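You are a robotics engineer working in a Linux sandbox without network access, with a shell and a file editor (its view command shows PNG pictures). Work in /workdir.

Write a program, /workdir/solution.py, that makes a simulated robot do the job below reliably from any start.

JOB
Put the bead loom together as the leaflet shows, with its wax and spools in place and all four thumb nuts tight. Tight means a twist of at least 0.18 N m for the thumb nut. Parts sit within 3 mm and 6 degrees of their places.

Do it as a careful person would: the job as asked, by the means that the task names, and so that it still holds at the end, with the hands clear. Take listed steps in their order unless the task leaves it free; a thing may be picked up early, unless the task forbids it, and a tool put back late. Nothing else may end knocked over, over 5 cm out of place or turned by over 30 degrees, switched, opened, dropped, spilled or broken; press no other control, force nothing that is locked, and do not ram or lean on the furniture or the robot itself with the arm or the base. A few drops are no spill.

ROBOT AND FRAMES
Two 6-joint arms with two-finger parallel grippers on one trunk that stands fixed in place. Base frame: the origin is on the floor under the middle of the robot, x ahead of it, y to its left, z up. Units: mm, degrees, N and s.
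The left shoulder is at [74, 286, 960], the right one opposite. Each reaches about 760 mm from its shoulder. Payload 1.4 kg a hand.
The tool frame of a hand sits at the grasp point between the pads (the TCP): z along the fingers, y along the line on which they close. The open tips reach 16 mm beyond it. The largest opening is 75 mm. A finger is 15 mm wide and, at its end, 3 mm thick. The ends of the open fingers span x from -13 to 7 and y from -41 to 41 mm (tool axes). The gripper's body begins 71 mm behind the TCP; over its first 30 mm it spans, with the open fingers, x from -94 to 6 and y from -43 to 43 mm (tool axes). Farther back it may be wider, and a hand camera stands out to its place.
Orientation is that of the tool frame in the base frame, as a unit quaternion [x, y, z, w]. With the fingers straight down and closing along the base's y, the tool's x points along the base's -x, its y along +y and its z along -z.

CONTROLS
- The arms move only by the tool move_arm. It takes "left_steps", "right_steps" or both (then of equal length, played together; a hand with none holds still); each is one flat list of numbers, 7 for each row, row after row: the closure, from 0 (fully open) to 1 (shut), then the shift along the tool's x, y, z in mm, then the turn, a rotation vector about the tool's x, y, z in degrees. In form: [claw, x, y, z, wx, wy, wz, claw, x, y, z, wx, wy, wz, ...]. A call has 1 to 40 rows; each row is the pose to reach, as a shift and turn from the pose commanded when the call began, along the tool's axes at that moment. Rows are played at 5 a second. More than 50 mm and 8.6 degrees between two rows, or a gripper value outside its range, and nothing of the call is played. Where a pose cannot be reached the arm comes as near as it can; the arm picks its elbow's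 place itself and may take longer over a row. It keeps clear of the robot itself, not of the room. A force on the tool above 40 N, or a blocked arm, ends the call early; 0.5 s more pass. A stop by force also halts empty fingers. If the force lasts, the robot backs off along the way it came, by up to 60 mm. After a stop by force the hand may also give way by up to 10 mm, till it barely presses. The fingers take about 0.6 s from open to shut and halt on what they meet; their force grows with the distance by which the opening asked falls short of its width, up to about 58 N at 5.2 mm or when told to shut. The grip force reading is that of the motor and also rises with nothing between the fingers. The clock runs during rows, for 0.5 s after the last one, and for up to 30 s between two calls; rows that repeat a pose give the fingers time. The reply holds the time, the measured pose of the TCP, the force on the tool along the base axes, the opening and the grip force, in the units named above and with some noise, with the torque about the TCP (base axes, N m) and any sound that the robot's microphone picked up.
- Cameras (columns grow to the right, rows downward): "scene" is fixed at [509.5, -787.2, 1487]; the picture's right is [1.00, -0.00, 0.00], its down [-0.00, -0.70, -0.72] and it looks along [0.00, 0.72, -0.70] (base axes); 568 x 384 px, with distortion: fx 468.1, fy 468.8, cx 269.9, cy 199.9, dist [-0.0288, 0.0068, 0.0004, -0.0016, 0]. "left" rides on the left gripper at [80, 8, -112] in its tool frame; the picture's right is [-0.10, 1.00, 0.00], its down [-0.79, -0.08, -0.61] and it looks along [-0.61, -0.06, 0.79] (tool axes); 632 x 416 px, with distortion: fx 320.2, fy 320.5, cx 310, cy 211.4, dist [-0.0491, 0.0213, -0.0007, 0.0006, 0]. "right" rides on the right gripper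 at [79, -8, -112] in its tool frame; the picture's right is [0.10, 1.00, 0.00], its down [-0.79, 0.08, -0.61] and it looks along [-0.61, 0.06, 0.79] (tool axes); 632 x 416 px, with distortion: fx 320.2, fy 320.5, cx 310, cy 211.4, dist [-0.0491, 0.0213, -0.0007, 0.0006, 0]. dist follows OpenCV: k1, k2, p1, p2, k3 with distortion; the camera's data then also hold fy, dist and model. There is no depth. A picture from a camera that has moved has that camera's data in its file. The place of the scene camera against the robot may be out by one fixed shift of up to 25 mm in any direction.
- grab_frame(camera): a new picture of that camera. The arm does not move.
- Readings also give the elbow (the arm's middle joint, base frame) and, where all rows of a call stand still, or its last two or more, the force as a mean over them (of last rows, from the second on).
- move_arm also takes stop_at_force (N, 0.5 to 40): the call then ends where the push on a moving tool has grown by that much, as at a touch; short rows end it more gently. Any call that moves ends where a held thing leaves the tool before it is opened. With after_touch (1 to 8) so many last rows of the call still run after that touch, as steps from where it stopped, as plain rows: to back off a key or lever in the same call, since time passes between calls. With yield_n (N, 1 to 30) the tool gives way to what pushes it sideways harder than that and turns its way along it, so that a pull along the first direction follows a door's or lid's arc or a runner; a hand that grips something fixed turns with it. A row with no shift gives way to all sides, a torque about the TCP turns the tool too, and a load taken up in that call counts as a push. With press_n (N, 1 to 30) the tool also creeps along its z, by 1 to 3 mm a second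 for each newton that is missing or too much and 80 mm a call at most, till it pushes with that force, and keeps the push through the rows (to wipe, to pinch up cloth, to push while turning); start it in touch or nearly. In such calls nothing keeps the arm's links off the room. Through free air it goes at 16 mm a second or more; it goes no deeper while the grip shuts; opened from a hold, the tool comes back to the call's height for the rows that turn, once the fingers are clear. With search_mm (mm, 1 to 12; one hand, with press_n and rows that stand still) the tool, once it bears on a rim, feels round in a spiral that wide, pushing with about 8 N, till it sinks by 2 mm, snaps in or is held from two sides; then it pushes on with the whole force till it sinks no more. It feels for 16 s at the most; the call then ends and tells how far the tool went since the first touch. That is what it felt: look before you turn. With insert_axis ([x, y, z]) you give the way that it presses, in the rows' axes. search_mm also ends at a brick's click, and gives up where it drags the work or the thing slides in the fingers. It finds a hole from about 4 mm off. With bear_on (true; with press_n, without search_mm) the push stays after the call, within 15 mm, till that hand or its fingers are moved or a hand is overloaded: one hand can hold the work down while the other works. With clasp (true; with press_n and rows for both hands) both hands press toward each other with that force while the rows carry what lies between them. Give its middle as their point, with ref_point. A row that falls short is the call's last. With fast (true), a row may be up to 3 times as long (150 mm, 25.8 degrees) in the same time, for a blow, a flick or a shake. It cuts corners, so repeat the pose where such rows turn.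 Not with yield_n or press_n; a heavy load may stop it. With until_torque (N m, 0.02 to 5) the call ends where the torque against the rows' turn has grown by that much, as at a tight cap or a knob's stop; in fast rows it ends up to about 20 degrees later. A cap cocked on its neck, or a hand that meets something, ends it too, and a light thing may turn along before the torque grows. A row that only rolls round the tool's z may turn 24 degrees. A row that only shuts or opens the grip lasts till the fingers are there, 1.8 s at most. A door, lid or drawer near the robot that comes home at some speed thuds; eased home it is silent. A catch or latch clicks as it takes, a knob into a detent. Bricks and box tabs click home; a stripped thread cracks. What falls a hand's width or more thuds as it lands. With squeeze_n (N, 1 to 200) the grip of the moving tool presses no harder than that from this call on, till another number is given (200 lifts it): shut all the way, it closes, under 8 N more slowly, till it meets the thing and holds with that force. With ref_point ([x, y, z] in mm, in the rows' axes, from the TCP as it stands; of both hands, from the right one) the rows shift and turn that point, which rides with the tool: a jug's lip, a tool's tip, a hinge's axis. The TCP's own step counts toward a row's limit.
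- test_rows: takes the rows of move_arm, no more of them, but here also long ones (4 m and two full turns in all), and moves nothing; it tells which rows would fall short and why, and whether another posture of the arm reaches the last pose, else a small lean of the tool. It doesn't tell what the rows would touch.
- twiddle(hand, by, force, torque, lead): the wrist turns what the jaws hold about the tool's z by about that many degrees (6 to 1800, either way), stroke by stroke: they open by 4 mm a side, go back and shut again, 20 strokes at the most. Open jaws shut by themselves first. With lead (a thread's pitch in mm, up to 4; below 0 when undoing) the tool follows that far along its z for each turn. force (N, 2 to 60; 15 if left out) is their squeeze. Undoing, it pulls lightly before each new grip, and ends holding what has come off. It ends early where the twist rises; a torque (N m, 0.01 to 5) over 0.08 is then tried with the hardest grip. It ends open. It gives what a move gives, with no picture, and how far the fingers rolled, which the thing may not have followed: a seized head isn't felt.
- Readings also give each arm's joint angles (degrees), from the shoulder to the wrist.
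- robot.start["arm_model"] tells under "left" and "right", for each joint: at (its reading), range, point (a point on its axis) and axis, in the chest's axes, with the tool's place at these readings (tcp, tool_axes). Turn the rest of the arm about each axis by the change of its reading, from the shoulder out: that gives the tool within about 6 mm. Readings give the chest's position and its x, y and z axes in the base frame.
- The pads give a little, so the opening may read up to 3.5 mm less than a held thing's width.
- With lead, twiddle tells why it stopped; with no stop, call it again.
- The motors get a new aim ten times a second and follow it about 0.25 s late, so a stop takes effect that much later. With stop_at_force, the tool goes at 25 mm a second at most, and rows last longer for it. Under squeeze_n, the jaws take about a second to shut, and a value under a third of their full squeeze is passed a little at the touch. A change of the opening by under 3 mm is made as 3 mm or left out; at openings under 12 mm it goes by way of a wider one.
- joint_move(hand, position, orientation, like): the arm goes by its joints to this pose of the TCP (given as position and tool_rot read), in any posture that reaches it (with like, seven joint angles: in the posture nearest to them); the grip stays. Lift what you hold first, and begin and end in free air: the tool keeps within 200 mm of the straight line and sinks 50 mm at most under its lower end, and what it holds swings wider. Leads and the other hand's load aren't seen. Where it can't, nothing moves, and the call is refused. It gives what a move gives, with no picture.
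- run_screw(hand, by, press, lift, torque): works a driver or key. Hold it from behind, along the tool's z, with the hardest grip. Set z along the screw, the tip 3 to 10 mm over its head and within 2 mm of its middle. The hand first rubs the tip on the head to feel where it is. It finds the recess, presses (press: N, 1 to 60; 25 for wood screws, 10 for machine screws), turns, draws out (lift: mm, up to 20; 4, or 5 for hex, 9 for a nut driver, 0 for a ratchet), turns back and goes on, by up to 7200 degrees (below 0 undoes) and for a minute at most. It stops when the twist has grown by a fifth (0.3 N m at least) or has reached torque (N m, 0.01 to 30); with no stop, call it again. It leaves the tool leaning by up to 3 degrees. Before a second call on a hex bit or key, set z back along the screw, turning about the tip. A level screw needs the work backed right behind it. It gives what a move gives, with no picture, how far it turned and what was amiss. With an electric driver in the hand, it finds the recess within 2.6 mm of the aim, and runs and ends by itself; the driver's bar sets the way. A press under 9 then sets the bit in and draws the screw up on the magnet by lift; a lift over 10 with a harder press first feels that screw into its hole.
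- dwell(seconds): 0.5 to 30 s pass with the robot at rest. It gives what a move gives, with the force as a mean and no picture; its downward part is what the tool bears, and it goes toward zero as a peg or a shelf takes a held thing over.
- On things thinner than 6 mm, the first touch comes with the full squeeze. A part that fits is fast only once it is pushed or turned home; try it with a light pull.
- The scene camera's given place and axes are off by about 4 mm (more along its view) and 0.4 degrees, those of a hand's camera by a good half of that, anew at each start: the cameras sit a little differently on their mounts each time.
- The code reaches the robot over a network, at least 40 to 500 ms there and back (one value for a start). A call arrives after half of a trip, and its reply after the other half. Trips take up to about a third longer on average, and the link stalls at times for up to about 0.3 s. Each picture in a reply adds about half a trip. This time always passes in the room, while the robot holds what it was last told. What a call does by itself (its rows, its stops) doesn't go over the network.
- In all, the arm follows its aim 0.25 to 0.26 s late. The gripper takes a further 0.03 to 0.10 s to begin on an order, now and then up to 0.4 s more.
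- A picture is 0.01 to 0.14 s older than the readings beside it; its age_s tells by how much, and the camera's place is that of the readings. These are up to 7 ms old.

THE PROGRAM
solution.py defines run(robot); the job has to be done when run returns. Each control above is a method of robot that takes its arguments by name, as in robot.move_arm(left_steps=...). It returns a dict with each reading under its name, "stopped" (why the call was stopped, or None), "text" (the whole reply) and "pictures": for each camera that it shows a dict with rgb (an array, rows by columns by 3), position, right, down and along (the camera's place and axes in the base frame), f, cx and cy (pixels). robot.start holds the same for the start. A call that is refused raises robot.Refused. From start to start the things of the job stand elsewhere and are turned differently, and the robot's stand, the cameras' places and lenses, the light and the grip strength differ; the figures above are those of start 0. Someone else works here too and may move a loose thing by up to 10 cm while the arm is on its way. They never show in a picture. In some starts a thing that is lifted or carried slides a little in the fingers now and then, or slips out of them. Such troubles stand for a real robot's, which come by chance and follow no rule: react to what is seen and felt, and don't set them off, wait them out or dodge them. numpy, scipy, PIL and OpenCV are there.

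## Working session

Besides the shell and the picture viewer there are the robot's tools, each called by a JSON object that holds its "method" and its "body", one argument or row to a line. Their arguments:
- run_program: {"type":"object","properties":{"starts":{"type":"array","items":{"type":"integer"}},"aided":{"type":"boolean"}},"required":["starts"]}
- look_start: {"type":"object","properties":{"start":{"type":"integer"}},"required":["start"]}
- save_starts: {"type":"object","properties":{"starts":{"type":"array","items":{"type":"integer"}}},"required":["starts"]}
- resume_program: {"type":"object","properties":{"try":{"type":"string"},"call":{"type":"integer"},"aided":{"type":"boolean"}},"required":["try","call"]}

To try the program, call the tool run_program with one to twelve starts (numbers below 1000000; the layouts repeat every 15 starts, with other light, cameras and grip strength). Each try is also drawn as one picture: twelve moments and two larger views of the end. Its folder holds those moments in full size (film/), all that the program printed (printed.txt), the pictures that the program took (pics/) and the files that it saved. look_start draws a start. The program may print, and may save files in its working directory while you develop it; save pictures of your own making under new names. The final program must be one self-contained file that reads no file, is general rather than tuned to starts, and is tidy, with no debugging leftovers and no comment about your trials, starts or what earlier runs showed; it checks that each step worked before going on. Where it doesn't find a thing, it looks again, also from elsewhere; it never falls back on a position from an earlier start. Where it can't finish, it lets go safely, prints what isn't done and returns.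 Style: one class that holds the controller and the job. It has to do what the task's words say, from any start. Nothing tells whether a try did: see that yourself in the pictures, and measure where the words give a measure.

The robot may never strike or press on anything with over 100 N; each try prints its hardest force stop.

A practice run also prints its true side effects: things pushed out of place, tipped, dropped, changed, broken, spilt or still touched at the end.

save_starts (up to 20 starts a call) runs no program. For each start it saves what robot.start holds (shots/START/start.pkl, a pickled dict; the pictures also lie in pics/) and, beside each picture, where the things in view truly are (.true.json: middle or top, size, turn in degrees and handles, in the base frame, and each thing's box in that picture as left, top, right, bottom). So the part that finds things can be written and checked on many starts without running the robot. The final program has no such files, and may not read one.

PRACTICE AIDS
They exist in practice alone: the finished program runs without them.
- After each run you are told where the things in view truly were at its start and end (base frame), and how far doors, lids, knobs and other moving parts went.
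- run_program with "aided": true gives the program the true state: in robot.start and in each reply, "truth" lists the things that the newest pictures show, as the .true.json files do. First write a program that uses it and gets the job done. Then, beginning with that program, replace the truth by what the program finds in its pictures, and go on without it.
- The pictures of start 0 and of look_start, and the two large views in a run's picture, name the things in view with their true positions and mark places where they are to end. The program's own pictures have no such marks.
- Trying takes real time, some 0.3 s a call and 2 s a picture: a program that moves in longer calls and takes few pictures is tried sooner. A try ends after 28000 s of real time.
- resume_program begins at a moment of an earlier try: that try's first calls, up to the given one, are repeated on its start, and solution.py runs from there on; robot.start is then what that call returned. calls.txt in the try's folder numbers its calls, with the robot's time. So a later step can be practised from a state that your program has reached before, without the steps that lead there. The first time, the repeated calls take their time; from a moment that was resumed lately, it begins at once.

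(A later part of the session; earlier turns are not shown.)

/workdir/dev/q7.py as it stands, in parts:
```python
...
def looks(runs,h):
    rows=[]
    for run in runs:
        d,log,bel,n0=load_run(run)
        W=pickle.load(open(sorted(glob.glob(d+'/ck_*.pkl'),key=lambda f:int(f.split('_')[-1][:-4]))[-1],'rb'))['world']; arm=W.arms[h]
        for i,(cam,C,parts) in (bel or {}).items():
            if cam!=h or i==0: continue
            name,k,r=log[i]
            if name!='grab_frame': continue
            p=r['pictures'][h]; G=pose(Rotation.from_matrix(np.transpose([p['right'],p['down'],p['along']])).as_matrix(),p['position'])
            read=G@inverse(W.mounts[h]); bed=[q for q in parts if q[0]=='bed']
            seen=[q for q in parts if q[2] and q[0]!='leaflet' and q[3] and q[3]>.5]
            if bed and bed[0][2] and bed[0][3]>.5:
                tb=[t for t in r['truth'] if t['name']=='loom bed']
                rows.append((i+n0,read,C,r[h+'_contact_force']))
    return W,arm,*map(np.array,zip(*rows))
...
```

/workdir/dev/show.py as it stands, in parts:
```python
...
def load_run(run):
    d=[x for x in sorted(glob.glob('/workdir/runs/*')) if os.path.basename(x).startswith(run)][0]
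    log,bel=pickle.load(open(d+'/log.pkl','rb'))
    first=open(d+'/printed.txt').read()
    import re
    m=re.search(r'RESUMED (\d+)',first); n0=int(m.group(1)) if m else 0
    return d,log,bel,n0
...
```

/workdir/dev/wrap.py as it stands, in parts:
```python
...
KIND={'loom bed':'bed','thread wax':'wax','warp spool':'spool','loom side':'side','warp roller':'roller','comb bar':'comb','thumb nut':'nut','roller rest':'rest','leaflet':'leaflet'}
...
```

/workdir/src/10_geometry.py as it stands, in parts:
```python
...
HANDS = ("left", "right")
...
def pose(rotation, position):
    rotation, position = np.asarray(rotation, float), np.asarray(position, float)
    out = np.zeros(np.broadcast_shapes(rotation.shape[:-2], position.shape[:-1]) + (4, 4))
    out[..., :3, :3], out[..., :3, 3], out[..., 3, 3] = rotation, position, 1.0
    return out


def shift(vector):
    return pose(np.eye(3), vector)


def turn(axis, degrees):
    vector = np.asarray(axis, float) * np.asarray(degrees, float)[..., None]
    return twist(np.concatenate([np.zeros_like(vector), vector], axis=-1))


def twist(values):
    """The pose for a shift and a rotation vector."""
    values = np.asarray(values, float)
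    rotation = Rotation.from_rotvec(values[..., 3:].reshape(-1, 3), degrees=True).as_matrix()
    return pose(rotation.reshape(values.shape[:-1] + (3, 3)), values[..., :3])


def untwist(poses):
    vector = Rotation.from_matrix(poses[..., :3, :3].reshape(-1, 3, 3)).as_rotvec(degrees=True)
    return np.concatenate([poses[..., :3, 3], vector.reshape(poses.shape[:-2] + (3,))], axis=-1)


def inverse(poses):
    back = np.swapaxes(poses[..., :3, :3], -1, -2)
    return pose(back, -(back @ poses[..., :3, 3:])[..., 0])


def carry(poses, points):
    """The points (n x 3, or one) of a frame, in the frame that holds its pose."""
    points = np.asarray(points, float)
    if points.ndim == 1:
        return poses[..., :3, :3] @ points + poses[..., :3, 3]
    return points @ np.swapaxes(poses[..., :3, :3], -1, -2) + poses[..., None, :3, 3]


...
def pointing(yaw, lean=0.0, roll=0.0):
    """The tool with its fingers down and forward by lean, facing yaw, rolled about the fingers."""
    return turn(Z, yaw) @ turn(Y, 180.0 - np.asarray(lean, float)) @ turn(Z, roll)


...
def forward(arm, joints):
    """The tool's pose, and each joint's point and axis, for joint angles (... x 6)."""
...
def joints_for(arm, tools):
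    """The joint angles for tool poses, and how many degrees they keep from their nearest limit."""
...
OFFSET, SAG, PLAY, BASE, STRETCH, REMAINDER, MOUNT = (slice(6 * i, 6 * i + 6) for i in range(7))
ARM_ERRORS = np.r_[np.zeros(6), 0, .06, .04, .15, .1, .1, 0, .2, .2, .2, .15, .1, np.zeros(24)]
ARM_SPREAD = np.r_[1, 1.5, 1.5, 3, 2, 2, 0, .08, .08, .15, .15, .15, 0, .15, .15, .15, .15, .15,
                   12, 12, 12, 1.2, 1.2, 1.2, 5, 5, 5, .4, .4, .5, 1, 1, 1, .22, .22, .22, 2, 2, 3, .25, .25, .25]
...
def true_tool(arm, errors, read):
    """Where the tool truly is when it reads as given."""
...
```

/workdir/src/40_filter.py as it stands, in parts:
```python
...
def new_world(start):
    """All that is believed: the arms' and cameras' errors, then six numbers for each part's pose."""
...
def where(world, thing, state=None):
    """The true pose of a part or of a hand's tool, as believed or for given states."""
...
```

```bash
cd /workdir/dev && sed -i "s/r\[h+'_contact_force'\]/0/" q7.py && python3 q7.py 023_start4 023_start14 020,021,022 015,019
```

```text
===== 023_start4 left offset [-0.1 -0.4  0.2 -0.7 -0.9 -0.3] base [-9.8  4.2 -0.5  0.1 -0.4  0.1] n 36 filter stretch [-1.1  0.4  0.6 -0.  -0.   0.2]
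93 [48. 46. 58. 63. 89. -4.] r 474 [ 0.  -1.9  0.3] [-0.1 -0.1 -0.1]
96 [48. 47. 60. 60. 90. -3.] r 475 [-0.1 -0.9 -0.1] [-0.1 -0.   0. ]
121 [ 22.  65.  48.  23.  71. -17.] r 643 [-0.9  0.  -0.1] [0.2 0.1 0.3]
146 [37. 44. 50. 78. 90.  0.] r 444 [-0.5 -0.2  0.3] [-0.1 -0.2  0.1]
148 [ 38.  44.  51.  80.  91. -57.] r 454 [-0.5  0.3  0.7] [-0.1 -0.   0.2]
336 [ 28.  56.  58.  67.  91. -91.] r 488 [-0.8  0.1  0.8] [-0.1 -0.   0. ]
338 [ 28.  59.  61.  61.  91. -91.] r 488 [-0.9 -0.   1.1] [ 0.  -0.1 -0. ]
344 [ 28.  58.  60.  64.  91. -91.] r 486 [-0.8 -0.   0.9] [-0.  -0.2 -0. ]
===== 023_start4 right offset [-0.2  0.5  0.9  4.8 -0.  -3.4] base [14.4  6.9  3.7 -0.4 -0.5 -0.3] n 45 filter stretch [-10.4  -1.1  -1.9   0.4  -0.   -0.5]
237 [ 27.  79.  28.  44. 130.  63.] r 625 [-16.9   3.7  -6. ] [-0.9  0.2 -1.2]
434 [  33.   52.   48.   77.   81. -112.] r 511 [-15.8  -1.2  -4.5] [ 0.2  0.7 -0.8]
436 [  33.   59.   40.   78.   81. -113.] r 528 [-18.4  -1.2  -5.7] [ 0.3  0.7 -0.9]
443 [  33.   53.   53.   72.   81. -112.] r 512 [-11.8  -2.8  -3.8] [ 0.3  0.5 -0.5]
===== 023_start14 left offset [-0.2  1.5 -0.9  0.8 -0.7  3. ] base [ 0.4 -0.1  0.3 -0.  -1.3  0.3] n 39 filter stretch [ 0.5  1.3 -0.2 -0.2  0.1  0.1]
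126 [ 25.  50.  53.  70.  79. -58.] r 483 [0.8 0.  0.7] [ 0.1 -0.2  0.1]
129 [ 25.  49.  58.  65.  79. -58.] r 483 [ 0.7 -0.2  0.2] [ 0.1 -0.1 -0. ]
361 [ 22.  67.  42.  28.  72. -22.] r 645 [ 1.7 -0.1  0.3] [-0.2  0.1  0.1]
368 [ 22.  70.  44.  25.  72. -23.] r 642 [ 0.9 -1.2 -0.6] [-0.2  0.3  0.1]
385 [ 38.  68.  24.  75. 116.  64.] r 549 [ 2.2  1.4 -0.7] [-0.3  0.2  0.1]
387 [ 39.  67.  28.  72. 116.  64.] r 547 [ 2.1  1.1 -0.5] [-0.3  0.1 -0. ]
===== 023_start14 right offset [ 0.   0.9 -0.2 -1.6 -0.1  1. ] base [-6.4 -5.5  1.  -0.1 -1.5  0.1] n 32 filter stretch [ 0.2 -0.2  1.5 -0.1  0.1  0. ]
48 [  46.   59.   49.   71.  100. -103.] r 516 [1.  0.8 0.7] [ 0.  -0.1  0. ]
50 [  46.   60.   52.   67.  100. -103.] r 517 [1.1 0.2 0.5] [ 0. -0. -0.]
55 [  46.   61.   55.   63.  100. -102.] r 517 [1.1 0.7 0.3] [-0. -0.  0.]
59 [  46.   59.   48.   72.  100. -103.] r 516 [0.9 0.3 0.3] [ 0.  0. -0.]
75 [46. 62. 43. 51. 87. -5.] r 565 [ 0.5 -0.3  1.1] [0.1 0.  0. ]
77 [47. 62. 46. 48. 87. -5.] r 563 [0.3 0.2 0.1] [-0.  -0.   0.1]
85 [47. 61. 41. 53. 87. -5.] r 564 [ 0.4 -1.2  0.5] [ 0.  0. -0.]
87 [  9.  65.  34.  57.  64. -71.] r 597 [1.3 0.4 0.9] [-0.   0.1  0.1]
89 [  9.  64.  43.  49.  64. -71.] r 597 [1.3 0.1 0.1] [0.1 0.  0. ]
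227 [ 54.  58.  45.  49. 114.  38.] r 581 [0.7 1.6 0.3] [0.2 0.1 0.1]
229 [ 54.  59.  47.  46. 115.  38.] r 583 [0.7 1.7 0.3] [ 0.   0.1 -0. ]
===== 020,021,022 left offset [ 0.1  0.   0.8 -2.2 -1.2  2.7] base [-4.5  7.5  3.3  0.  -0.8 -0.1] n 48 filter stretch [ 2.2  2.8  2.5 -0.  -0.1  0.2]
3 [45. 19. 84. 82. 91. -2.] r 294 [-0.7  3.7  2. ] [-0.2  0.2  0.1]
100 [46. 47. 57. 63. 90. -4.] r 476 [ 0.3 -1.1  0.2] [-0.1 -0.  -0.1]
104 [47. 46. 62. 58. 91. -3.] r 476 [ 0.1 -0.5 -0.1] [ 0.   0.  -0.1]
205 [ 6. 43. 61. 80. 91. -1.] r 392 [-0.2  0.   1.6] [ 0.  -0.1 -0.1]
217 [28. 45. 57. 76. 91. -2.] r 423 [ 0.1 -0.5 -0.1] [-0.2  0.2 -0. ]
231 [21. 55. 43. 62. 91. -1.] r 530 [-0.5 -0.6  1. ] [ 0.  -0.1 -0.1]
281 [ 30.  46.  55.  79.  91. -50.] r 435 [ 0.7 -0.5  1.4] [-0.   0.2 -0.1]
287 [-17.  42.  62.  79.  91. -49.] r 412 [-0.9  0.7  1.4] [-0.2 -0.1  0.2]
293 [  6.  52.  45.  68.  92. -50.] r 515 [-0.4 -0.3  1.2] [-0.1 -0.2  0.1]
295 [ 23.  55.  42.  64.  92. -50.] r 539 [0.4 0.5 1.5] [-0.1 -0.2 -0. ]
349 [26. 45. 54. 78. 90. 46.] r 441 [ 0.5 -0.8 -0. ] [ 0.2 -0.1 -0. ]
279 [ 30.  73.  42.  22.  84. -10.] r 650 [-0.6 -0.3 -0.5] [ 0.2 -0.   0.3]
===== 020,021,022 right offset [-0.1  0.9 -0.8  0.3 -0.   0.2] base [-4.1  0.2 -0.1 -0.  -0.8 -0.2] n 49 filter stretch [ 0.7  2.2 -0.2  0.1 -0.1  0.2]
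38 [ 2. 57. 47. 56. 91.  1.] r 538 [ 1.5 -0.4  0.5] [-0.   0.2 -0.1]
40 [ 2. 59. 52. 49. 90.  1.] r 539 [ 1.2 -0.   0.4] [ 0.   0.3 -0. ]
45 [ 2. 58. 50. 52. 90.  1.] r 537 [1.2 0.9 0.2] [-0.1  0.4  0. ]
59 [11. 59. 44. 51. 89. -1.] r 566 [ 1.4 -0.7  0.6] [ 0.   0.2 -0.1]
61 [11. 60. 52. 42. 89. -2.] r 566 [ 0.9  0.3 -0.2] [0.  0.3 0. ]
159 [65. 55. 56. 68. 89. 45.] r 460 [ 0.4 -0.6  0.8] [-0.   0.   0.1]
161 [65. 58. 60. 61. 89. 45.] r 461 [ 0.9 -0.1  0.1] [-0.  -0.   0.1]
168 [ 25.  62.  41.  75.  99. -18.] r 476 [0.6 2.  0.5] [0.1 0.4 0.2]
170 [ 26.  61.  47.  69.  99. -17.] r 475 [0.4 0.3 0.4] [ 0.   0.3 -0.1]
190 [73. 53. 40. 78. 90.  0.] r 473 [0.7 1.5 1.5] [-0.1 -0.1  0.1]
202 [59. 47. 51. 79. 90. -0.] r 431 [1.1 0.6 1. ] [ 0.2 -0.1  0.2]
226 [28. 48. 49. 81. 90.  1.] r 434 [0.7 0.4 0.8] [-0.   0.2 -0. ]
237 [21. 54. 44. 59. 90.  1.] r 537 [0.9 0.4 0.5] [ 0.1  0.1 -0. ]
239 [ 6. 43. 59. 80. 90.  1.] r 399 [ 0.4 -0.3  1.1] [0.  0.2 0.1]
241 [ 4. 56. 38. 69. 90.  1.] r 514 [1.2 1.6 0.3] [-0.1  0.   0.1]
245 [-18.  46.  53.  81.  90.   1.] r 421 [0.7 0.  0.5] [ 0.1  0.  -0. ]
254 [71. 52. 41. 77. 89. 48.] r 487 [1.  1.6 1.5] [ 0.  -0.   0.2]
260 [65. 51. 49. 57. 89. 48.] r 544 [1.1 0.9 1. ] [-0.1 -0.1  0.1]
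266 [57. 47. 51. 79. 89. 48.] r 446 [0.6 0.4 1. ] [0.  0.1 0.1]
272 [53. 59. 41. 47. 89. 48.] r 604 [1.3 0.6 1.6] [0.  0.1 0.2]
290 [26. 49. 47. 81. 89. 48.] r 454 [1.2 1.  0.7] [ 0. -0.  0.]
301 [19. 52. 47. 58. 89. 48.] r 547 [ 1.4  0.2 -0.1] [-0.1 -0.1 -0. ]
303 [ 3. 43. 59. 80. 90. 48.] r 416 [-0.   0.7 -0.1] [0.1 0.  0.1]
332 [ 61.  48.  50.  81.  90. -48.] r 440 [-0.  -0.6  0.7] [ 0.1 -0.  -0.1]
358 [ 30.  44.  57.  77.  90. -48.] r 436 [0.7 0.2 0.7] [0.1 0.  0. ]
369 [ 22.  53.  44.  61.  90. -48.] r 541 [1.8 0.2 0.2] [-0.   0.1 -0. ]
371 [  7.  43.  58.  82.  90. -48.] r 409 [ 0.9 -0.6  0.3] [ 0.  -0.1  0. ]
373 [  5.  56.  36.  73.  91. -48.] r 520 [1.7 0.5 0.7] [0.1 0.1 0.1]
377 [-17.  41.  61.  77.  90. -47.] r 420 [-0.2 -0.8  0.1] [ 0.1  0.1 -0.1]
379 [-12.  52.  47.  63.  91. -48.] r 527 [ 0.9 -0.7  0.3] [ 0.  -0.  -0.2]
233 [-6. 53. 43. 70. 90.  1.] r 497 [-0.5  1.7  1.1] [ 0.1  0.1 -0. ]
273 [25. 54. 46. 58. 90.  1.] r 534 [0.5 0.9 0.5] [ 0.   0.1 -0.2]
301 [ 59.  67.  50.  28. 109.  26.] r 614 [ 0.5 -1.2 -0.8] [ 0.1 -0.5 -0.2]
478 [ 22.  66.  28.  78.  62. -77.] r 534 [ 1.8  2.  -0.4] [ 0.  -0.1  0.1]
===== 015,019 left offset [ 0.1  0.5  0.6 -0.1  1.3  0.6] base [ 8.5  6.   2.5 -0.6 -0.9 -0.2] n 12 filter stretch [0. 0. 0. 0. 0. 0.]
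===== 015,019 right offset [ 0.1  1.4 -0.1  1.9 -0.3 -2.9] base [12.5  5.8  0.4 -0.  -1.4  0.1] n 239 filter stretch [-6.   5.4 -4.9  0.2  0.4  0.3]
224 [ 20.  67.  32.  52.  64. -69.] r 619 [-4.8  3.1 -4.9] [0.  0.7 0.2]
227 [ 21.  66.  40.  47.  64. -69.] r 612 [-1.9  0.7 -1.9] [-0.   0.4  0. ]
233 [ 20.  68.  31.  54.  64. -69.] r 612 [-5.6  4.  -5.8] [-0.   0.6  0.3]
285 [ 50.  62.  44.  47. 112.  45.] r 589 [ 0.6 -0.2 -1.7] [-0.   0.3  0.2]
288 [ 50.  64.  49.  40. 112.  45.] r 586 [-0.   0.4 -2. ] [-0.1  0.3  0.2]
294 [ 50.  64.  47.  44. 112.  45.] r 583 [ 0.2  0.6 -1.8] [-0.1  0.3  0.1]
757 [27. 49. 62. 45. 90. -0.] r 526 [-0.9 -1.  -1.1] [-0.   0.1  0.1]
765 [ 24.  64.  30.  75.  71. -66.] r 536 [-6.6  5.3 -5.5] [0.2 0.3 0.5]
768 [ 24.  66.  27.  76.  71. -66.] r 537 [-8.   6.7 -6.4] [0.2 0.4 0.6]
775 [ 24.  62.  39.  69.  71. -66.] r 530 [-3.2  1.2 -2.5] [-0.1  0.   0.1]
784 [ 24.  65.  30.  74.  71. -66.] r 535 [-7.2  5.8 -5.2] [0.1 0.3 0.3]
787 [ 24.  66.  28.  76.  71. -66.] r 537 [-8.4  6.8 -6.4] [0.1 0.4 0.4]
794 [ 24.  61.  39.  69.  71. -66.] r 531 [-3.2  1.7 -2.2] [-0.1 -0.   0. ]
803 [ 24.  67.  26.  77.  71. -66.] r 537 [-9.   6.7 -6.8] [0.1 0.5 0.4]
807 [ 24.  65.  31.  74.  71. -66.] r 534 [-7.1  5.3 -5.2] [0.1 0.3 0.3]
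814 [ 24.  63.  37.  71.  71. -66.] r 531 [-4.5  2.5 -3.6] [-0.1  0.2  0.1]
823 [ 24.  65.  30.  74.  71. -66.] r 536 [-7.3  5.3 -5.3] [0.1 0.3 0.3]
834 [ 21.  66.  30.  76.  62. -77.] r 535 [-8.   5.6 -5.6] [0.1 0.5 0.2]
844 [ 21.  64.  35.  73.  62. -77.] r 531 [-5.4  2.8 -4. ] [0.  0.3 0.1]
861 [ 21.  63.  30.  76.  63. -73.] r 534 [-7.4  4.7 -5.8] [0.1 0.4 0.2]
863 [ 21.  61.  40.  70.  63. -72.] r 529 [-3.7  0.9 -2.8] [-0.1  0.1  0. ]
870 [ 22.  59.  46.  65.  63. -72.] r 529 [-1.8  0.5 -0.8] [-0.1 -0.1 -0. ]
886 [ 21.  64.  30.  76.  63. -73.] r 536 [-7.8  4.5 -6. ] [0.1 0.4 0.2]
888 [ 21.  61.  38.  71.  63. -72.] r 533 [-4.3  1.5 -3. ] [ 0.   0.2 -0. ]
894 [ 22.  59.  46.  65.  63. -72.] r 525 [-1.8  0.3 -1.2] [-0.1 -0.  -0. ]
917 [ 21.  64.  30.  77.  63. -72.] r 533 [-7.7  5.  -5.7] [0.1 0.5 0.3]
920 [ 21.  61.  39.  70.  63. -72.] r 532 [-4.   1.7 -2.6] [-0.   0.2  0.1]
926 [ 22.  59.  46.  65.  63. -72.] r 527 [-2.4  0.4 -1.6] [-0.1  0.1 -0. ]
935 [ 21.  64.  29.  76.  63. -72.] r 537 [-7.9  4.8 -5.9] [0.2 0.5 0.2]
937 [ 21.  61.  39.  70.  63. -72.] r 530 [-4.1  1.2 -2.8] [-0.1  0.2 -0. ]
945 [ 21.  65.  27.  78.  63. -73.] r 537 [-9.2  6.6 -6.5] [0.2 0.5 0.3]
947 [ 21.  61.  41.  69.  63. -72.] r 530 [-3.8  1.  -2.2] [-0.1  0.1 -0. ]
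953 [ 22.  59.  47.  65.  63. -72.] r 527 [-2.1  0.5 -1.1] [-0.1 -0.  -0. ]
976 [ 21.  63.  31.  76.  63. -73.] r 535 [-7.6  5.5 -5.4] [0.2 0.4 0.3]
978 [ 21.  61.  39.  70.  63. -72.] r 532 [-4.2  1.6 -2.6] [-0.   0.2  0. ]
984 [ 22.  59.  48.  64.  63. -72.] r 524 [-2.1  0.7 -1.2] [-0.1  0.  -0. ]
```

```bash
cd /workdir/dev && cat > q8.py <<'E'
from show import *
from scipy.optimize import least_squares
def dataset(runs):
    """looks with true camera poses, the believed world laid on the truth by the parts"""
    out={h:[] for h in HANDS}
    for run in runs:
        d,log,bel,n0=load_run(run)
        W=pickle.load(open(sorted(glob.glob(d+'/ck_*.pkl'),key=lambda f:int(f.split('_')[-1][:-4]))[-1],'rb'))['world']
        for i,(cam,C,parts) in (bel or {}).items():
            if cam not in HANDS or i<12-n0 or log[i][0]!='grab_frame': continue
            r=log[i][2]; p=r['pictures'][cam]; G=pose(Rotation.from_matrix(np.transpose([p['right'],p['down'],p['along']])).as_matrix(),p['position'])
            good=[q for q in parts if q[2] and q[0] not in('leaflet',) and q[3] and q[3]>.5 and q[1][2,3]<770]
            if not (any(q[0] in('bed','rest','side') for q in good) or len(good)>=2): continue
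            pairs=[]
            for q in parts:
                T=[t for t in r['truth'] if KIND.get(t['name'])==q[0] and q[0]!='leaflet']
                if T:
                    t=min(T,key=lambda t:np.linalg.norm(np.array(t['centre'][:2])-q[1][:2,3]))
                    if np.linalg.norm(np.array(t['centre'][:2])-q[1][:2,3])<20 and q[2] and q[1][2,3]<770: pairs.append((q[1][:2,3],t['centre'][:2]))
            if not pairs: continue
            a,b=map(np.array,zip(*pairs)); off=np.r_[(b-a).mean(0),0]
            out[cam].append((i+n0,G@inverse(W.mounts[cam]),shift(off)@C))
    return W,{h:[np.array(x) for x in zip(*v)] for h,v in out.items()}
if __name__=='__main__':
  D={}
  for runs in sys.argv[1:]:
    W,data=dataset(runs.split(',')); st=load_run(runs.split(',')[0])[1][0][2]; w0=new_world(st)
    for h in HANDS:
        I,R,C=data[h]; arm=W.arms[h]; J=joints_for(arm,R)[0]; use=J[:,2]>62
        D[runs,h]=(arm,W.mounts[h],w0.read[h],I,R,C)
        def res(e): return untwist(inverse(true_tool(arm,e,R))@C@inverse(W.mounts[h]@twist(e[MOUNT])))
        S=ARM_SPREAD.copy(); S[REMAINDER]=1e-3; S[STRETCH]=1e-3; S=np.maximum(S,1e-3); S[18:21]=30
        f=lambda x: np.r_[(res(ARM_ERRORS+x*S)[use]/[1,1,1,.25,.25,.25]).ravel(),x]
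        x=least_squares(f,np.zeros(42),loss='soft_l1',f_scale=2).x; e=ARM_ERRORS+x*S
        T0=w0.read[h]; err=lambda T:(true_tool(arm,e,T)-T)[:3,3].round(1)
        print('=====',runs,h,'offset',e[OFFSET].round(1),'base',e[BASE].round(1),'n',use.sum(),'\n   error at start',T0[:3,3].round(),err(T0),'at bed',err(shift(where(W,W.bed)[:3,3]+60*Z)@pointing(0)),'at (450,0,800)',err(shift([450,0,800])@pointing(0)))
  pickle.dump(D,open('/tmp/D.pkl','wb'))
E
python3 q8.py 023_start4 023_start14 020,021,022 015,019 016_start6 010,011
```

```text
===== 023_start4 left offset [-0.1 -0.5 -0.2 -0.4 -1.  -0.4] base [-1.9  0.6 -3.8  0.2 -0.5  0.2] n 33 
   error at start [294. 157. 984.] [-1.6 -1.4 -2.2] at bed [-0.6  0.1 -3.7] at (450,0,800) [-0.6  0.4 -3.9]
===== 023_start4 right offset [-0.1  0.5  0.6  5.1  0.1 -3.2] base [24.2  4.3  2.3 -0.  -0.9 -0.2] n 48 
   error at start [ 258. -465.  978.] [ 1.3 14.6  2.8] at bed [  4.6 -18.1   1.8] at (450,0,800) [  5.  -16.4   1.6]
===== 023_start14 left offset [-0.2  1.6 -0.6  0.6 -0.7  3. ] base [ 2.   1.1 -0.1  0.  -1.4  0.3] n 36 
   error at start [280. 435. 981.] [ 0.1 -1.7 -1. ] at bed [ 0.6  2.9 -3. ] at (450,0,800) [ 1.   3.8 -4.2]
===== 023_start14 right offset [ 0.   0.7  0.1 -1.7 -0.3  1. ] base [-4.5 -2.7 -0.5 -0.1 -1.6  0.1] n 35 
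   error at start [ 289. -167. 1031.] [-1.4  2.6 -1.2] at bed [-0.3 -0.5 -4.2] at (450,0,800) [-0.5  0.  -4.1]
===== 020,021,022 left offset [ 0.  -0.4  0.6 -2.1 -1.2  2.6] base [-2.1  5.7 -0.6  0.  -0.8 -0. ] n 53 
   error at start [267.  64. 983.] [-2.  -2.3 -2.4] at bed [ 0.8 -1.5 -2.6] at (450,0,800) [ 0.6 -1.5 -2.6]
===== 020,021,022 right offset [-0.1  0.4 -0.4  0.2  0.   0.2] base [-0.6  1.1 -0.8 -0.  -0.9 -0.1] n 49 
   error at start [ 325. -224.  983.] [-1.1  0.3  0.7] at bed [-0.  -1.6 -1.7] at (450,0,800) [-0.  -1.9 -2.2]
===== 015,019 left offset [-0.  -0.2 -0.8  1.3  0.9  0.5] base [ 1.3 -0.7 -3.7 -0.2 -0.7  0. ] n 10 
   error at start [273.  -3. 984.] [ 0.6  3.5 -2.3] at bed [ 1.   5.5 -6.3] at (450,0,800) [-0.4  4.5 -3.7]
===== 015,019 right offset [ 0.1  0.8  0.4  2.  -0.3 -2.9] base [11.2  0.  -0.3 -0.  -1.5  0.1] n 298 
   error at start [ 247. -355.  983.] [0.5 1.5 0.8] at bed [ 0.2 -5.6  0.5] at (450,0,800) [ 1.9 -8.6 -1.5]Traceback (most recent call last):
  File "/workdir/dev/q8.py", line 27, in <module>
    W,data=dataset(runs.split(',')); st=load_run(runs.split(',')[0])[1][0][2]; w0=new_world(st)
           ~~~~~~~^^^^^^^^^^^^^^^^^
  File "/workdir/dev/q8.py", line 8, in dataset
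    W=pickle.load(open(sorted(glob.glob(d+'/ck_*.pkl'),key=lambda f:int(f.split('_')[-1][:-4]))[-1],'rb'))['world']
                       ~~~~~~~~~~~~~~~~~~~~~~~~~~~~~~~~~~~~~~~~~~~~~~~~~~~~~~~~~~~~~~~~~~~~~~~~^^^^
IndexError: list index out of range
```

```bash
cd /workdir/dev && sed -i 's/  pickle.dump(D/  pickle.dump(D/' q8.py && python3 q8.py 023_start4 023_start14 020,021,022 015,019 > /dev/null; cat > q9.py <<'E'
from lib import *
from scipy.optimize import least_squares
D=pickle.load(open('/tmp/D.pkl','rb'))
def loads(arm,joints):
    nominal, points, axes = forward(arm, joints)
    hand = carry(nominal, [-43.0, 0.0, -130.0]); load = np.zeros(joints.shape)
    for centre, mass, carried_by in ((hand, 1.2, 6), (points[..., 3, :], 0.8, 3), (points[..., 2, :], 1.2, 2)):
        lever = (np.cross(centre[..., None, :] - points, -Z) * axes).sum(-1) / 100
        load[..., :carried_by] += mass * lever[..., :carried_by]
    return load
def jac(arm,q):
    T,P,A=forward(arm,q); return T,np.concatenate([np.cross(A,T[:,None,:3,3]-P)*np.pi/180,A],-1).transpose(0,2,1)
def model(kind,arm,e,g,R,J,L):
    q=J+e[OFFSET]+e[SAG]*L+e[PLAY]*np.tanh(5*L); N=forward(arm,J)[0]
    base=shift(arm.base)@twist(e[BASE])@shift(-arm.base)
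    if kind=='plain': return base@forward(arm,q)[0]@inverse(N)@R
    T,Jm=jac(arm,q); goal=base@T
    def gap(T): return np.c_[goal[:,:3,3]-T[:,:3,3],Rotation.from_matrix(goal[:,:3,:3]@T[:,:3,:3].transpose(0,2,1)).as_rotvec(degrees=True)]
    w=np.r_[1,1,1,[np.exp(g[1])*4]*3]
    if kind.startswith('dls'):
        for _ in range(int(kind[3:])):
            T,Jm=jac(arm,q); A=Jm*w[:,None]
            q=q+(A.transpose(0,2,1)@np.linalg.solve(A@A.transpose(0,2,1)+np.exp(2*g[0])*np.eye(6),(gap(T)*w)[...,None]))[...,0]
    if kind in('clip','scale'):
        dq=np.linalg.solve(Jm,gap(T)[...,None])[...,0]; lim=5*np.exp(g[0])
        q=q+(np.clip(dq,-lim,lim) if kind=='clip' else dq*np.minimum(1,lim/np.abs(dq).max(1))[:,None])
    if kind.startswith('ramp'):
        a=np.clip((g[0]*10+62-J[:,2])/20,0,1); b=np.clip((45-J[:,2])/15,0,2)
        outer=shift(R[:,:3,3])@turn(arm.axes[0],J[:,0]); s=e[STRETCH]*b[:,None]+(e[REMAINDER]*a[:,None] if kind=='ramp2' else 0)
        return goal@inverse(N)@outer@twist(s)@inverse(outer)@R
    return forward(arm,q)[0]@inverse(N)@R
for key in [('023_start4','right'),('015,019','right'),('020,021,022','left')]:
    arm,mount,home,I,R,C=D[key]; J=joints_for(arm,R)[0]
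    keep=[0]
    for i in range(1,len(J)):
        if np.abs(J[keep]-J[i]).max(1).min()>2: keep.append(i)
    I,R,C,J=I[keep],R[keep],C[keep],J[keep]; L=loads(arm,J)
    for kind in ('plain','ramp1','ramp2','dls1','dls3','clip','scale'):
        S=np.maximum(ARM_SPREAD.copy(),1e-3); S[18:21]=30; S[REMAINDER]=S[STRETCH]
        def res(x):
            e=ARM_ERRORS+x[:42]*S
            return untwist(inverse(model(kind,arm,e,x[42:],R,J,L))@C@inverse(mount@twist(e[MOUNT])))
        f=lambda x: np.r_[(res(x)/[1,1,1,.25,.25,.25]).ravel(),x[:42],x[42:]/2]
        o=least_squares(f,np.zeros(44),loss='soft_l1',f_scale=3,max_nfev=60); r=res(o.x); e=ARM_ERRORS+o.x[:42]*S; st=J[:,2]<60
        print(key,kind,'cost %.0f'%o.cost,'rms',r[~st].std(0).round(1),'stretched',np.sqrt((r[st]**2).mean(0)).round(1),'g',o.x[42:].round(2),e[OFFSET].round(1),e[BASE].round(1),flush=True)
E
python3 q9.py
```

```text
('023_start4', 'right') plain cost 526 rms [3.5 2.9 1.2 0.3 0.2 0.1] stretched [2.6 5.2 1.9 0.2 0.4 0.5] g [0. 0.] [-0.4 -0.3 -2.9  9.6  0.1 -3.8] [ 14.6   4.2 -19.5   0.3  -1.1  -0.6]
('023_start4', 'right') ramp1 cost 389 rms [3.1 2.2 0.8 0.3 0.2 0.1] stretched [3.1 3.7 1.7 0.2 0.4 0.4] g [0. 0.] [-0.5 -0.7 -1.5  8.1  0.1 -4. ] [ 16.9   6.5 -11.4   0.2  -1.   -0.7]
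('023_start4', 'right') ramp2 cost 159 rms [1.2 1.2 0.5 0.2 0.1 0.1] stretched [2.1 1.8 1.3 0.2 0.4 0.2] g [1.33 0.  ] [-0.2  0.6  0.1  5.3  0.1 -3.4] [22.2  4.1  1.   0.  -0.8 -0.3]
('023_start4', 'right') dls1 cost 264 rms [1.6 1.6 0.8 0.2 0.2 0.1] stretched [2.5 2.9 1.2 0.4 0.4 0.4] g [0.16 3.36] [-0.2  0.6 -1.   6.8  0.  -3.6] [22.1  6.2 -5.8  0.1 -0.8 -0.7]
('023_start4', 'right') dls3 cost 242 rms [1.4 1.4 0.7 0.2 0.2 0.1] stretched [2.3 2.8 1.2 0.4 0.5 0.4] g [0.77 3.39] [-0.4  0.3 -0.5  6.4  0.  -3.6] [22.1  5.6 -4.8  0.1 -0.8 -0.5]
('023_start4', 'right') clip cost 594 rms [3.5 4.  1.1 0.3 0.3 0.1] stretched [3.  3.  2.7 0.3 0.5 0.6] g [-1.05  0.  ] [-0.5  4.8 -4.   7.3 -0.1 -3.7] [ 8.9  1.3 -8.9 -0.2 -0.8 -0.7]
('023_start4', 'right') scale cost 98 rms [0.7 0.8 0.4 0.2 0.1 0.1] stretched [0.9 0.8 1.2 0.2 0.5 0.2] g [0.48 0.  ] [-1.3  0.6 -0.1  5.7  0.1 -3.2] [25.   3.5 -2.1  0.  -1.   1. ]
('015,019', 'right') plain cost 480 rms [0.9 0.9 0.7 0.1 0.1 0.2] stretched [1.8 4.  2.8 0.2 0.1 0.2] g [0. 0.] [ 0.   0.1  0.5  2.4 -0.3 -2.9] [10.5  0.2 -1.9 -0.1 -1.5  0.1]
('015,019', 'right') ramp1 cost 273 rms [0.9 0.8 0.7 0.1 0.1 0.2] stretched [1.  1.5 0.7 0.1 0.1 0.2] g [0. 0.] [ 0.   0.8  0.3  2.  -0.4 -3. ] [10.7  0.6 -0.2 -0.1 -1.5  0. ]
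('015,019', 'right') ramp2 cost 270 rms [0.9 0.8 0.7 0.1 0.1 0.2] stretched [1.  1.5 0.7 0.1 0.1 0.2] g [0.83 0.  ] [ 0.   0.9  0.4  1.9 -0.4 -3. ] [10.8  0.5  0.3 -0.1 -1.5  0. ]
('015,019', 'right') dls1 cost 375 rms [1.  0.9 0.7 0.1 0.1 0.2] stretched [1.6 1.9 2.3 0.2 0.1 0.2] g [-0.53  2.87] [ 0.1  0.5  0.7  1.9 -0.3 -2.9] [11.1  0.4  1.8 -0.1 -1.4  0.1]
('015,019', 'right') dls3 cost 359 rms [0.9 0.8 0.7 0.1 0.1 0.2] stretched [1.6 1.6 2.3 0.2 0.1 0.2] g [0.18 2.94] [-0.   0.5  0.6  1.9 -0.3 -2.9] [11.1  0.4  1.9 -0.1 -1.4  0.1]
('015,019', 'right') clip cost 1167 rms [1.6 1.8 1.3 0.2 0.2 0.2] stretched [5.  3.1 3.1 0.5 0.5 0.4] g [-1.28  0.  ] [ 0.1  1.9 -0.3  2.1 -0.9 -2.7] [ 9.  -3.9 -2.3 -0.8 -1.1  0.3]
('015,019', 'right') scale cost 266 rms [0.9 0.8 0.7 0.1 0.1 0.2] stretched [0.9 1.1 0.9 0.1 0.1 0.2] g [0.48 0.  ] [ 0.9  0.8  0.4  2.  -0.4 -3. ] [10.7  0.9 -0.4 -0.1 -1.4 -0.9]
('020,021,022', 'left') plain cost 77 rms [0.8 1.  0.6 0.1 0.1 0.1] stretched [0.4 1.3 0.6 0.1 0.1 0.1] g [0. 0.] [-0.   0.   0.3 -2.  -1.2  2.5] [-3.4  5.6 -0.1  0.  -0.8  0.1]
('020,021,022', 'left') ramp1 cost 71 rms [0.8 1.1 0.5 0.1 0.1 0.1] stretched [0.4 0.9 0.5 0.1 0.1 0.1] g [0. 0.] [-0.  -0.1  0.4 -2.  -1.2  2.5] [-3.1  5.8 -0.2  0.  -0.8  0. ]
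('020,021,022', 'left') ramp2 cost 65 rms [0.7 1.  0.5 0.1 0.1 0.1] stretched [0.4 0.8 0.5 0.1 0.1 0.1] g [1.38 0.  ] [ 0.  -0.2  0.5 -2.1 -1.2  2.6] [-2.9  6.   0.   0.  -0.8 -0. ]
('020,021,022', 'left') dls1 cost 76 rms [0.8 1.  0.6 0.1 0.1 0.1] stretched [0.5 1.3 0.5 0.1 0.1 0.1] g [-0.82  0.79] [-0.1  0.1  0.2 -1.9 -1.2  2.5] [-3.7  6.  -0.5  0.  -0.9 -0. ]
('020,021,022', 'left') dls3 cost 77 rms [0.8 1.  0.6 0.1 0.1 0.1] stretched [0.4 1.3 0.6 0.1 0.1 0.1] g [-0.49  0.52] [-0.   0.   0.3 -2.  -1.2  2.5] [-3.5  5.7 -0.2  0.  -0.8  0.1]
('020,021,022', 'left') clip cost 77 rms [0.8 1.  0.6 0.1 0.1 0.1] stretched [0.4 1.4 0.6 0.1 0.1 0.1] g [0.07 0.  ] [-0.2 -0.   0.4 -2.  -1.2  2.5] [-3.2  5.6  0.3  0.  -0.8 -0.1]
('020,021,022', 'left') scale cost 77 rms [0.8 1.  0.6 0.1 0.1 0.1] stretched [0.4 1.3 0.6 0.1 0.1 0.1] g [0.03 0.  ] [-0.2  0.1  0.3 -2.  -1.2  2.5] [-3.3  5.7  0.6  0.  -0.8 -0.1]/workdir/dev/q9.py:26: RuntimeWarning: divide by zero encountered in divide
  q=q+(np.clip(dq,-lim,lim) if kind=='clip' else dq*np.minimum(1,lim/np.abs(dq).max(1))[:,None])
```

```bash
cd /workdir && ls && ls src dev runs && wc -l src/*.py && cat src/10_geometry.py
```

```text
__pycache__
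dev
pics
runs
shots
solution.py
src
start0
v
dev:
G.json
a1.py
base.py
brief.sh
build.sh
c1.py
d1.py
e1.py
e2.py
e3.py
e4.py
e5.py
e6.py
e7.py
ed.py
full.py
g1.py
g2.py
geo.py
h1.py
h2.py
h3.py
j1.py
j2.py
j3.py
j4.py
j5.py
k1.py
k10.py
k2.py
k3.py
k4.py
k5.py
k6.py
k7.py
k8.py
k9.py
kin.py
lay.py
lg.py
lib.py
m1.py
mont.py
n0.py
noturn.py
p1.py
p2.py
p3.py
plot.py
probe.py
q1.py
q2.py
q3.py
q4.py
q5.py
q6.py
q7.py
q8.py
q9.py
r1.py
resume.py
show.py
t1.py
t2.py
tm.py
trace.py
vis.py
wrap.py

runs:
002_start1
003_start6
004_start13
005_start13
006_start13
007_start13
008_start13
009_start13
010_start13
011_start13
012_start5
013_start5
014_start5
015_start5
016_start5
016_start6
017_start5
018_start5
019_start5
020_start0
021_start0
022_start0
023_start14
023_start4

src:
10_geometry.py
20_shapes.py
30_matching.py
40_filter.py
50_planning.py
60_motion.py
  198 src/10_geometry.py
  277 src/20_shapes.py
  168 src/30_matching.py
  344 src/40_filter.py
  336 src/50_planning.py
  470 src/60_motion.py
 1793 total
"""Assembles the bead loom: wax, spools, sides, rollers, comb bars and thumb nuts, in the leaflet's order.

Every picture is matched against edge models of the parts. One Kalman filter takes from these
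matches both the places of the parts and the errors of the arms' readings, so the hands can be
steered in the frame of the table. Units are mm, degrees, N and N m; poses are 4 x 4 matrices.
"""
from contextlib import suppress
from itertools import permutations, product
from types import SimpleNamespace as Record

import cv2
import numpy as np
from scipy.spatial.transform import Rotation

X, Y, Z = np.eye(3)
HANDS = ("left", "right")
TABLE = 740.0
FULL_OPENING, SHUT = 75.0, 8.0

# The loom, in the frame of its bed (origin in the middle of the underside).
BED_TOP, STUD_TOP, STUD_X, STUD_Y, PEG_X, PEG_TOP, RING_TOP = 18.0, 88.0, 80.0, 50.0, 49.0, 39.0, 24.0
SIDE_HEIGHT, NOTCH_X, NOTCH_FLOOR, AXLE_RADIUS = 46.0, 118.0, 25.3, 5.0
COMB_HEIGHT, NUT_HEIGHT, NUT_TRAVEL, NUT_PITCH = 12.0, 16.6, 6.0, 1.0
REST_AXLE_HEIGHT, REST_AXLE_X = 22.6, 30.0
LEAFLET_SLOPE = 60.0
RESTING_HEIGHT = {"roller": 13.0}

# A finger in the tool frame, by level: z, x of its back edge, thickness. Its front edge is straight.
FINGER = np.array([[16.0, -10.0, 3.0], [-4.0, -24.0, 7.5], [-20.0, -38.0, 13.5],
                   [-42.0, -62.0, 23.5], [-58.0, -94.0, 31.0], [-72.0, -94.0, 31.0]])
FINGER_FRONT = 6.5


# ---------------------------------------------------------------------------------------- poses

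def unit(v):
    return v / np.linalg.norm(v, axis=-1, keepdims=True)


def pose(rotation, position):
    rotation, position = np.asarray(rotation, float), np.asarray(position, float)
    out = np.zeros(np.broadcast_shapes(rotation.shape[:-2], position.shape[:-1]) + (4, 4))
    out[..., :3, :3], out[..., :3, 3], out[..., 3, 3] = rotation, position, 1.0
    return out


def shift(vector):
    return pose(np.eye(3), vector)


def turn(axis, degrees):
    vector = np.asarray(axis, float) * np.asarray(degrees, float)[..., None]
    return twist(np.concatenate([np.zeros_like(vector), vector], axis=-1))


def twist(values):
    """The pose for a shift and a rotation vector."""
    values = np.asarray(values, float)
    rotation = Rotation.from_rotvec(values[..., 3:].reshape(-1, 3), degrees=True).as_matrix()
    return pose(rotation.reshape(values.shape[:-1] + (3, 3)), values[..., :3])


def untwist(poses):
    vector = Rotation.from_matrix(poses[..., :3, :3].reshape(-1, 3, 3)).as_rotvec(degrees=True)
    return np.concatenate([poses[..., :3, 3], vector.reshape(poses.shape[:-2] + (3,))], axis=-1)


def inverse(poses):
    back = np.swapaxes(poses[..., :3, :3], -1, -2)
    return pose(back, -(back @ poses[..., :3, 3:])[..., 0])


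def carry(poses, points):
    """The points (n x 3, or one) of a frame, in the frame that holds its pose."""
    points = np.asarray(points, float)
    if points.ndim == 1:
        return poses[..., :3, :3] @ points + poses[..., :3, 3]
    return points @ np.swapaxes(poses[..., :3, :3], -1, -2) + poses[..., None, :3, 3]


def standing(x, y, yaw, z=TABLE):
    return shift([x, y, z]) @ turn(Z, yaw)


def heading(poses):
    return np.degrees(np.arctan2(poses[..., 1, 0], poses[..., 0, 0]))


def tilt(poses):
    """The angle between a frame's z and the vertical, whichever way up it is."""
    return np.degrees(np.arccos(np.minimum(np.abs(poses[..., 2, 2]), 1.0)))


def wrap(degrees, period=360.0):
    return (degrees + period / 2) % period - period / 2


def blend(start, goal, step, turn_step=6.0):
    """Poses along the straight way from start to goal, the goal included."""
    way = untwist(inverse(start) @ goal)
    count = max(1, int(np.ceil(max(np.linalg.norm(way[:3]) / step, np.linalg.norm(way[3:]) / turn_step))))
    return start @ twist(np.arange(1, count + 1)[:, None] / count * way)


def pointing(yaw, lean=0.0, roll=0.0):
    """The tool with its fingers down and forward by lean, facing yaw, rolled about the fingers."""
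    return turn(Z, yaw) @ turn(Y, 180.0 - np.asarray(lean, float)) @ turn(Z, roll)


# ----------------------------------------------------------------------------------------- arms

def read_arm(start, hand):
    """The chain of an arm: a swivel, three parallel pitch joints, a wrist yaw and a roll."""
    model = start["arm_model"][hand]
    chest = pose(np.transpose(start["chest axes"]), start["chest position"])
    live = [i for i, (low, high) in enumerate(model["range"]) if low < high]
    axes = Rotation.from_matrix(np.transpose(model["tool_axes"])).as_matrix()
    arm = Record(at=np.array(model["at"])[live], limits=np.array(model["range"])[live],
                 points=carry(chest, np.array(model["point"])[live]), tool=chest @ pose(axes, model["tcp"]),
                 axes=unit(np.array(model["axis"])[live] @ chest[:3, :3].T))
    arm.base = arm.points[0]
    wrist = arm.points[5] + arm.axes[5] * ((arm.points[4] - arm.points[5]) @ arm.axes[5])
    arm.wrist = carry(inverse(arm.tool), wrist)
    arm.outward = np.cross(arm.axes[1], Z)
    arm.plane = [complex((p - arm.base) @ arm.outward, (p - arm.base)[2]) for p in (*arm.points[1:4], wrist)]
    return arm


def forward(arm, joints):
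    """The tool's pose, and each joint's point and axis, for joint angles (... x 6)."""
    chain, points, axes = shift(np.zeros(joints.shape[:-1] + (3,))), [], []
    for i, (point, axis) in enumerate(zip(arm.points, arm.axes)):
        points.append(carry(chain, point))
        axes.append(chain[..., :3, :3] @ axis)
        chain = chain @ shift(point) @ turn(axis, joints[..., i] - arm.at[i]) @ shift(-point)
    return chain @ arm.tool, np.stack(points, axis=-2), np.stack(axes, axis=-2)


def joints_for(arm, tools):
    """The joint angles for tool poses, and how many degrees they keep from their nearest limit."""
    def angle(first, second, axis):
        return np.degrees(np.arctan2((np.cross(first, second) * axis).sum(-1), (first * second).sum(-1)))

    def wrist_angles(frames, outward):
        normal, along = np.cross(Z, outward), frames[..., :3, 2]
        hinge = unit(np.cross(normal, along))
        pitch = (hinge * outward).sum(-1) + 1j * hinge[..., 2]
        return hinge, pitch, angle(normal, along, hinge), angle(hinge, frames[..., :3, 0], along)

    shoulder, elbow, knuckle, wrist = arm.plane
    offset = carry(tools, arm.wrist) - arm.base
    outward = unit(offset * [1, 1, 0])
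    hinge, pitch_0, yaw_0, roll_0 = wrist_angles(arm.tool, arm.outward)
    _, pitch, yaw, roll = wrist_angles(tools, outward)
    span = (offset * outward).sum(-1) + 1j * offset[..., 2] + (knuckle - wrist) * pitch / pitch_0 - shoulder
    upper, fore = abs(elbow - shoulder), abs(knuckle - elbow)
    cosine = (np.abs(span) ** 2 - upper ** 2 - fore ** 2) / (2 * upper * fore)
    bend = np.arccos(np.clip(cosine, -1, 1))
    lift = -np.angle(span / (upper + fore * np.exp(-1j * bend)) / (elbow - shoulder), deg=True)
    fold = np.degrees(bend) + np.angle((knuckle - elbow) / (elbow - shoulder), deg=True)
    change = np.stack([angle(arm.outward, outward, arm.axes[0]), lift, fold,
                       -np.angle(pitch / pitch_0, deg=True) - lift - fold,
                       (yaw - yaw_0) * np.sign(hinge @ arm.axes[4]),
                       (roll - roll_0) * np.sign(arm.tool[:3, 2] @ arm.axes[5])], axis=-1)
    middle = arm.limits.mean(axis=1)
    joints = middle + wrap(arm.at + change - middle)
    slack = np.minimum(joints - arm.limits[:, 0], arm.limits[:, 1] - joints).min(axis=-1)
    stretch = np.where(cosine < 1, np.degrees(bend), -np.degrees(np.arccosh(np.maximum(cosine, 1))))
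    return joints, np.minimum(slack, (stretch - 10.0) / 2)


# An arm's errors: joint offsets, sag under gravity, play, its base, what a stretched elbow adds, a
# remainder that changes as it moves, and its camera's mount. These are their usual values and spreads.
OFFSET, SAG, PLAY, BASE, STRETCH, REMAINDER, MOUNT = (slice(6 * i, 6 * i + 6) for i in range(7))
ARM_ERRORS = np.r_[np.zeros(6), 0, .06, .04, .15, .1, .1, 0, .2, .2, .2, .15, .1, np.zeros(24)]
ARM_SPREAD = np.r_[1, 1.5, 1.5, 3, 2, 2, 0, .08, .08, .15, .15, .15, 0, .15, .15, .15, .15, .15,
                   12, 12, 12, 1.2, 1.2, 1.2, 5, 5, 5, .4, .4, .5, 1, 1, 1, .22, .22, .22, 2, 2, 3, .25, .25, .25]


def stretched(joints):
    """Zero while the elbow is well bent, and more as it straightens."""
    return np.clip((45 - joints[..., 2]) / 15, 0, 2)


def true_tool(arm, errors, read):
    """Where the tool truly is when it reads as given."""
    joints, _ = joints_for(arm, read)
    nominal, points, axes = forward(arm, joints)
    hand = carry(nominal, [-43.0, 0.0, -130.0])
    load = np.zeros(joints.shape)
    for centre, mass, carried_by in ((hand, 1.2, 6), (points[..., 3, :], 0.8, 3), (points[..., 2, :], 1.2, 2)):
        lever = (np.cross(centre[..., None, :] - points, -Z) * axes).sum(-1) / 100
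        load[..., :carried_by] += mass * lever[..., :carried_by]
    bent = joints + errors[..., OFFSET] + errors[..., SAG] * load + errors[..., PLAY] * np.tanh(5 * load)
    base = shift(arm.base) @ twist(errors[..., BASE]) @ shift(-arm.base)
    outer = shift(read[..., :3, 3]) @ turn(arm.axes[0], joints[..., 0])
    strain = outer @ twist(errors[..., STRETCH] * stretched(joints)[..., None]) @ inverse(outer)
    return base @ forward(arm, bent)[0] @ inverse(nominal) @ strain @ read @ twist(errors[..., REMAINDER])
```

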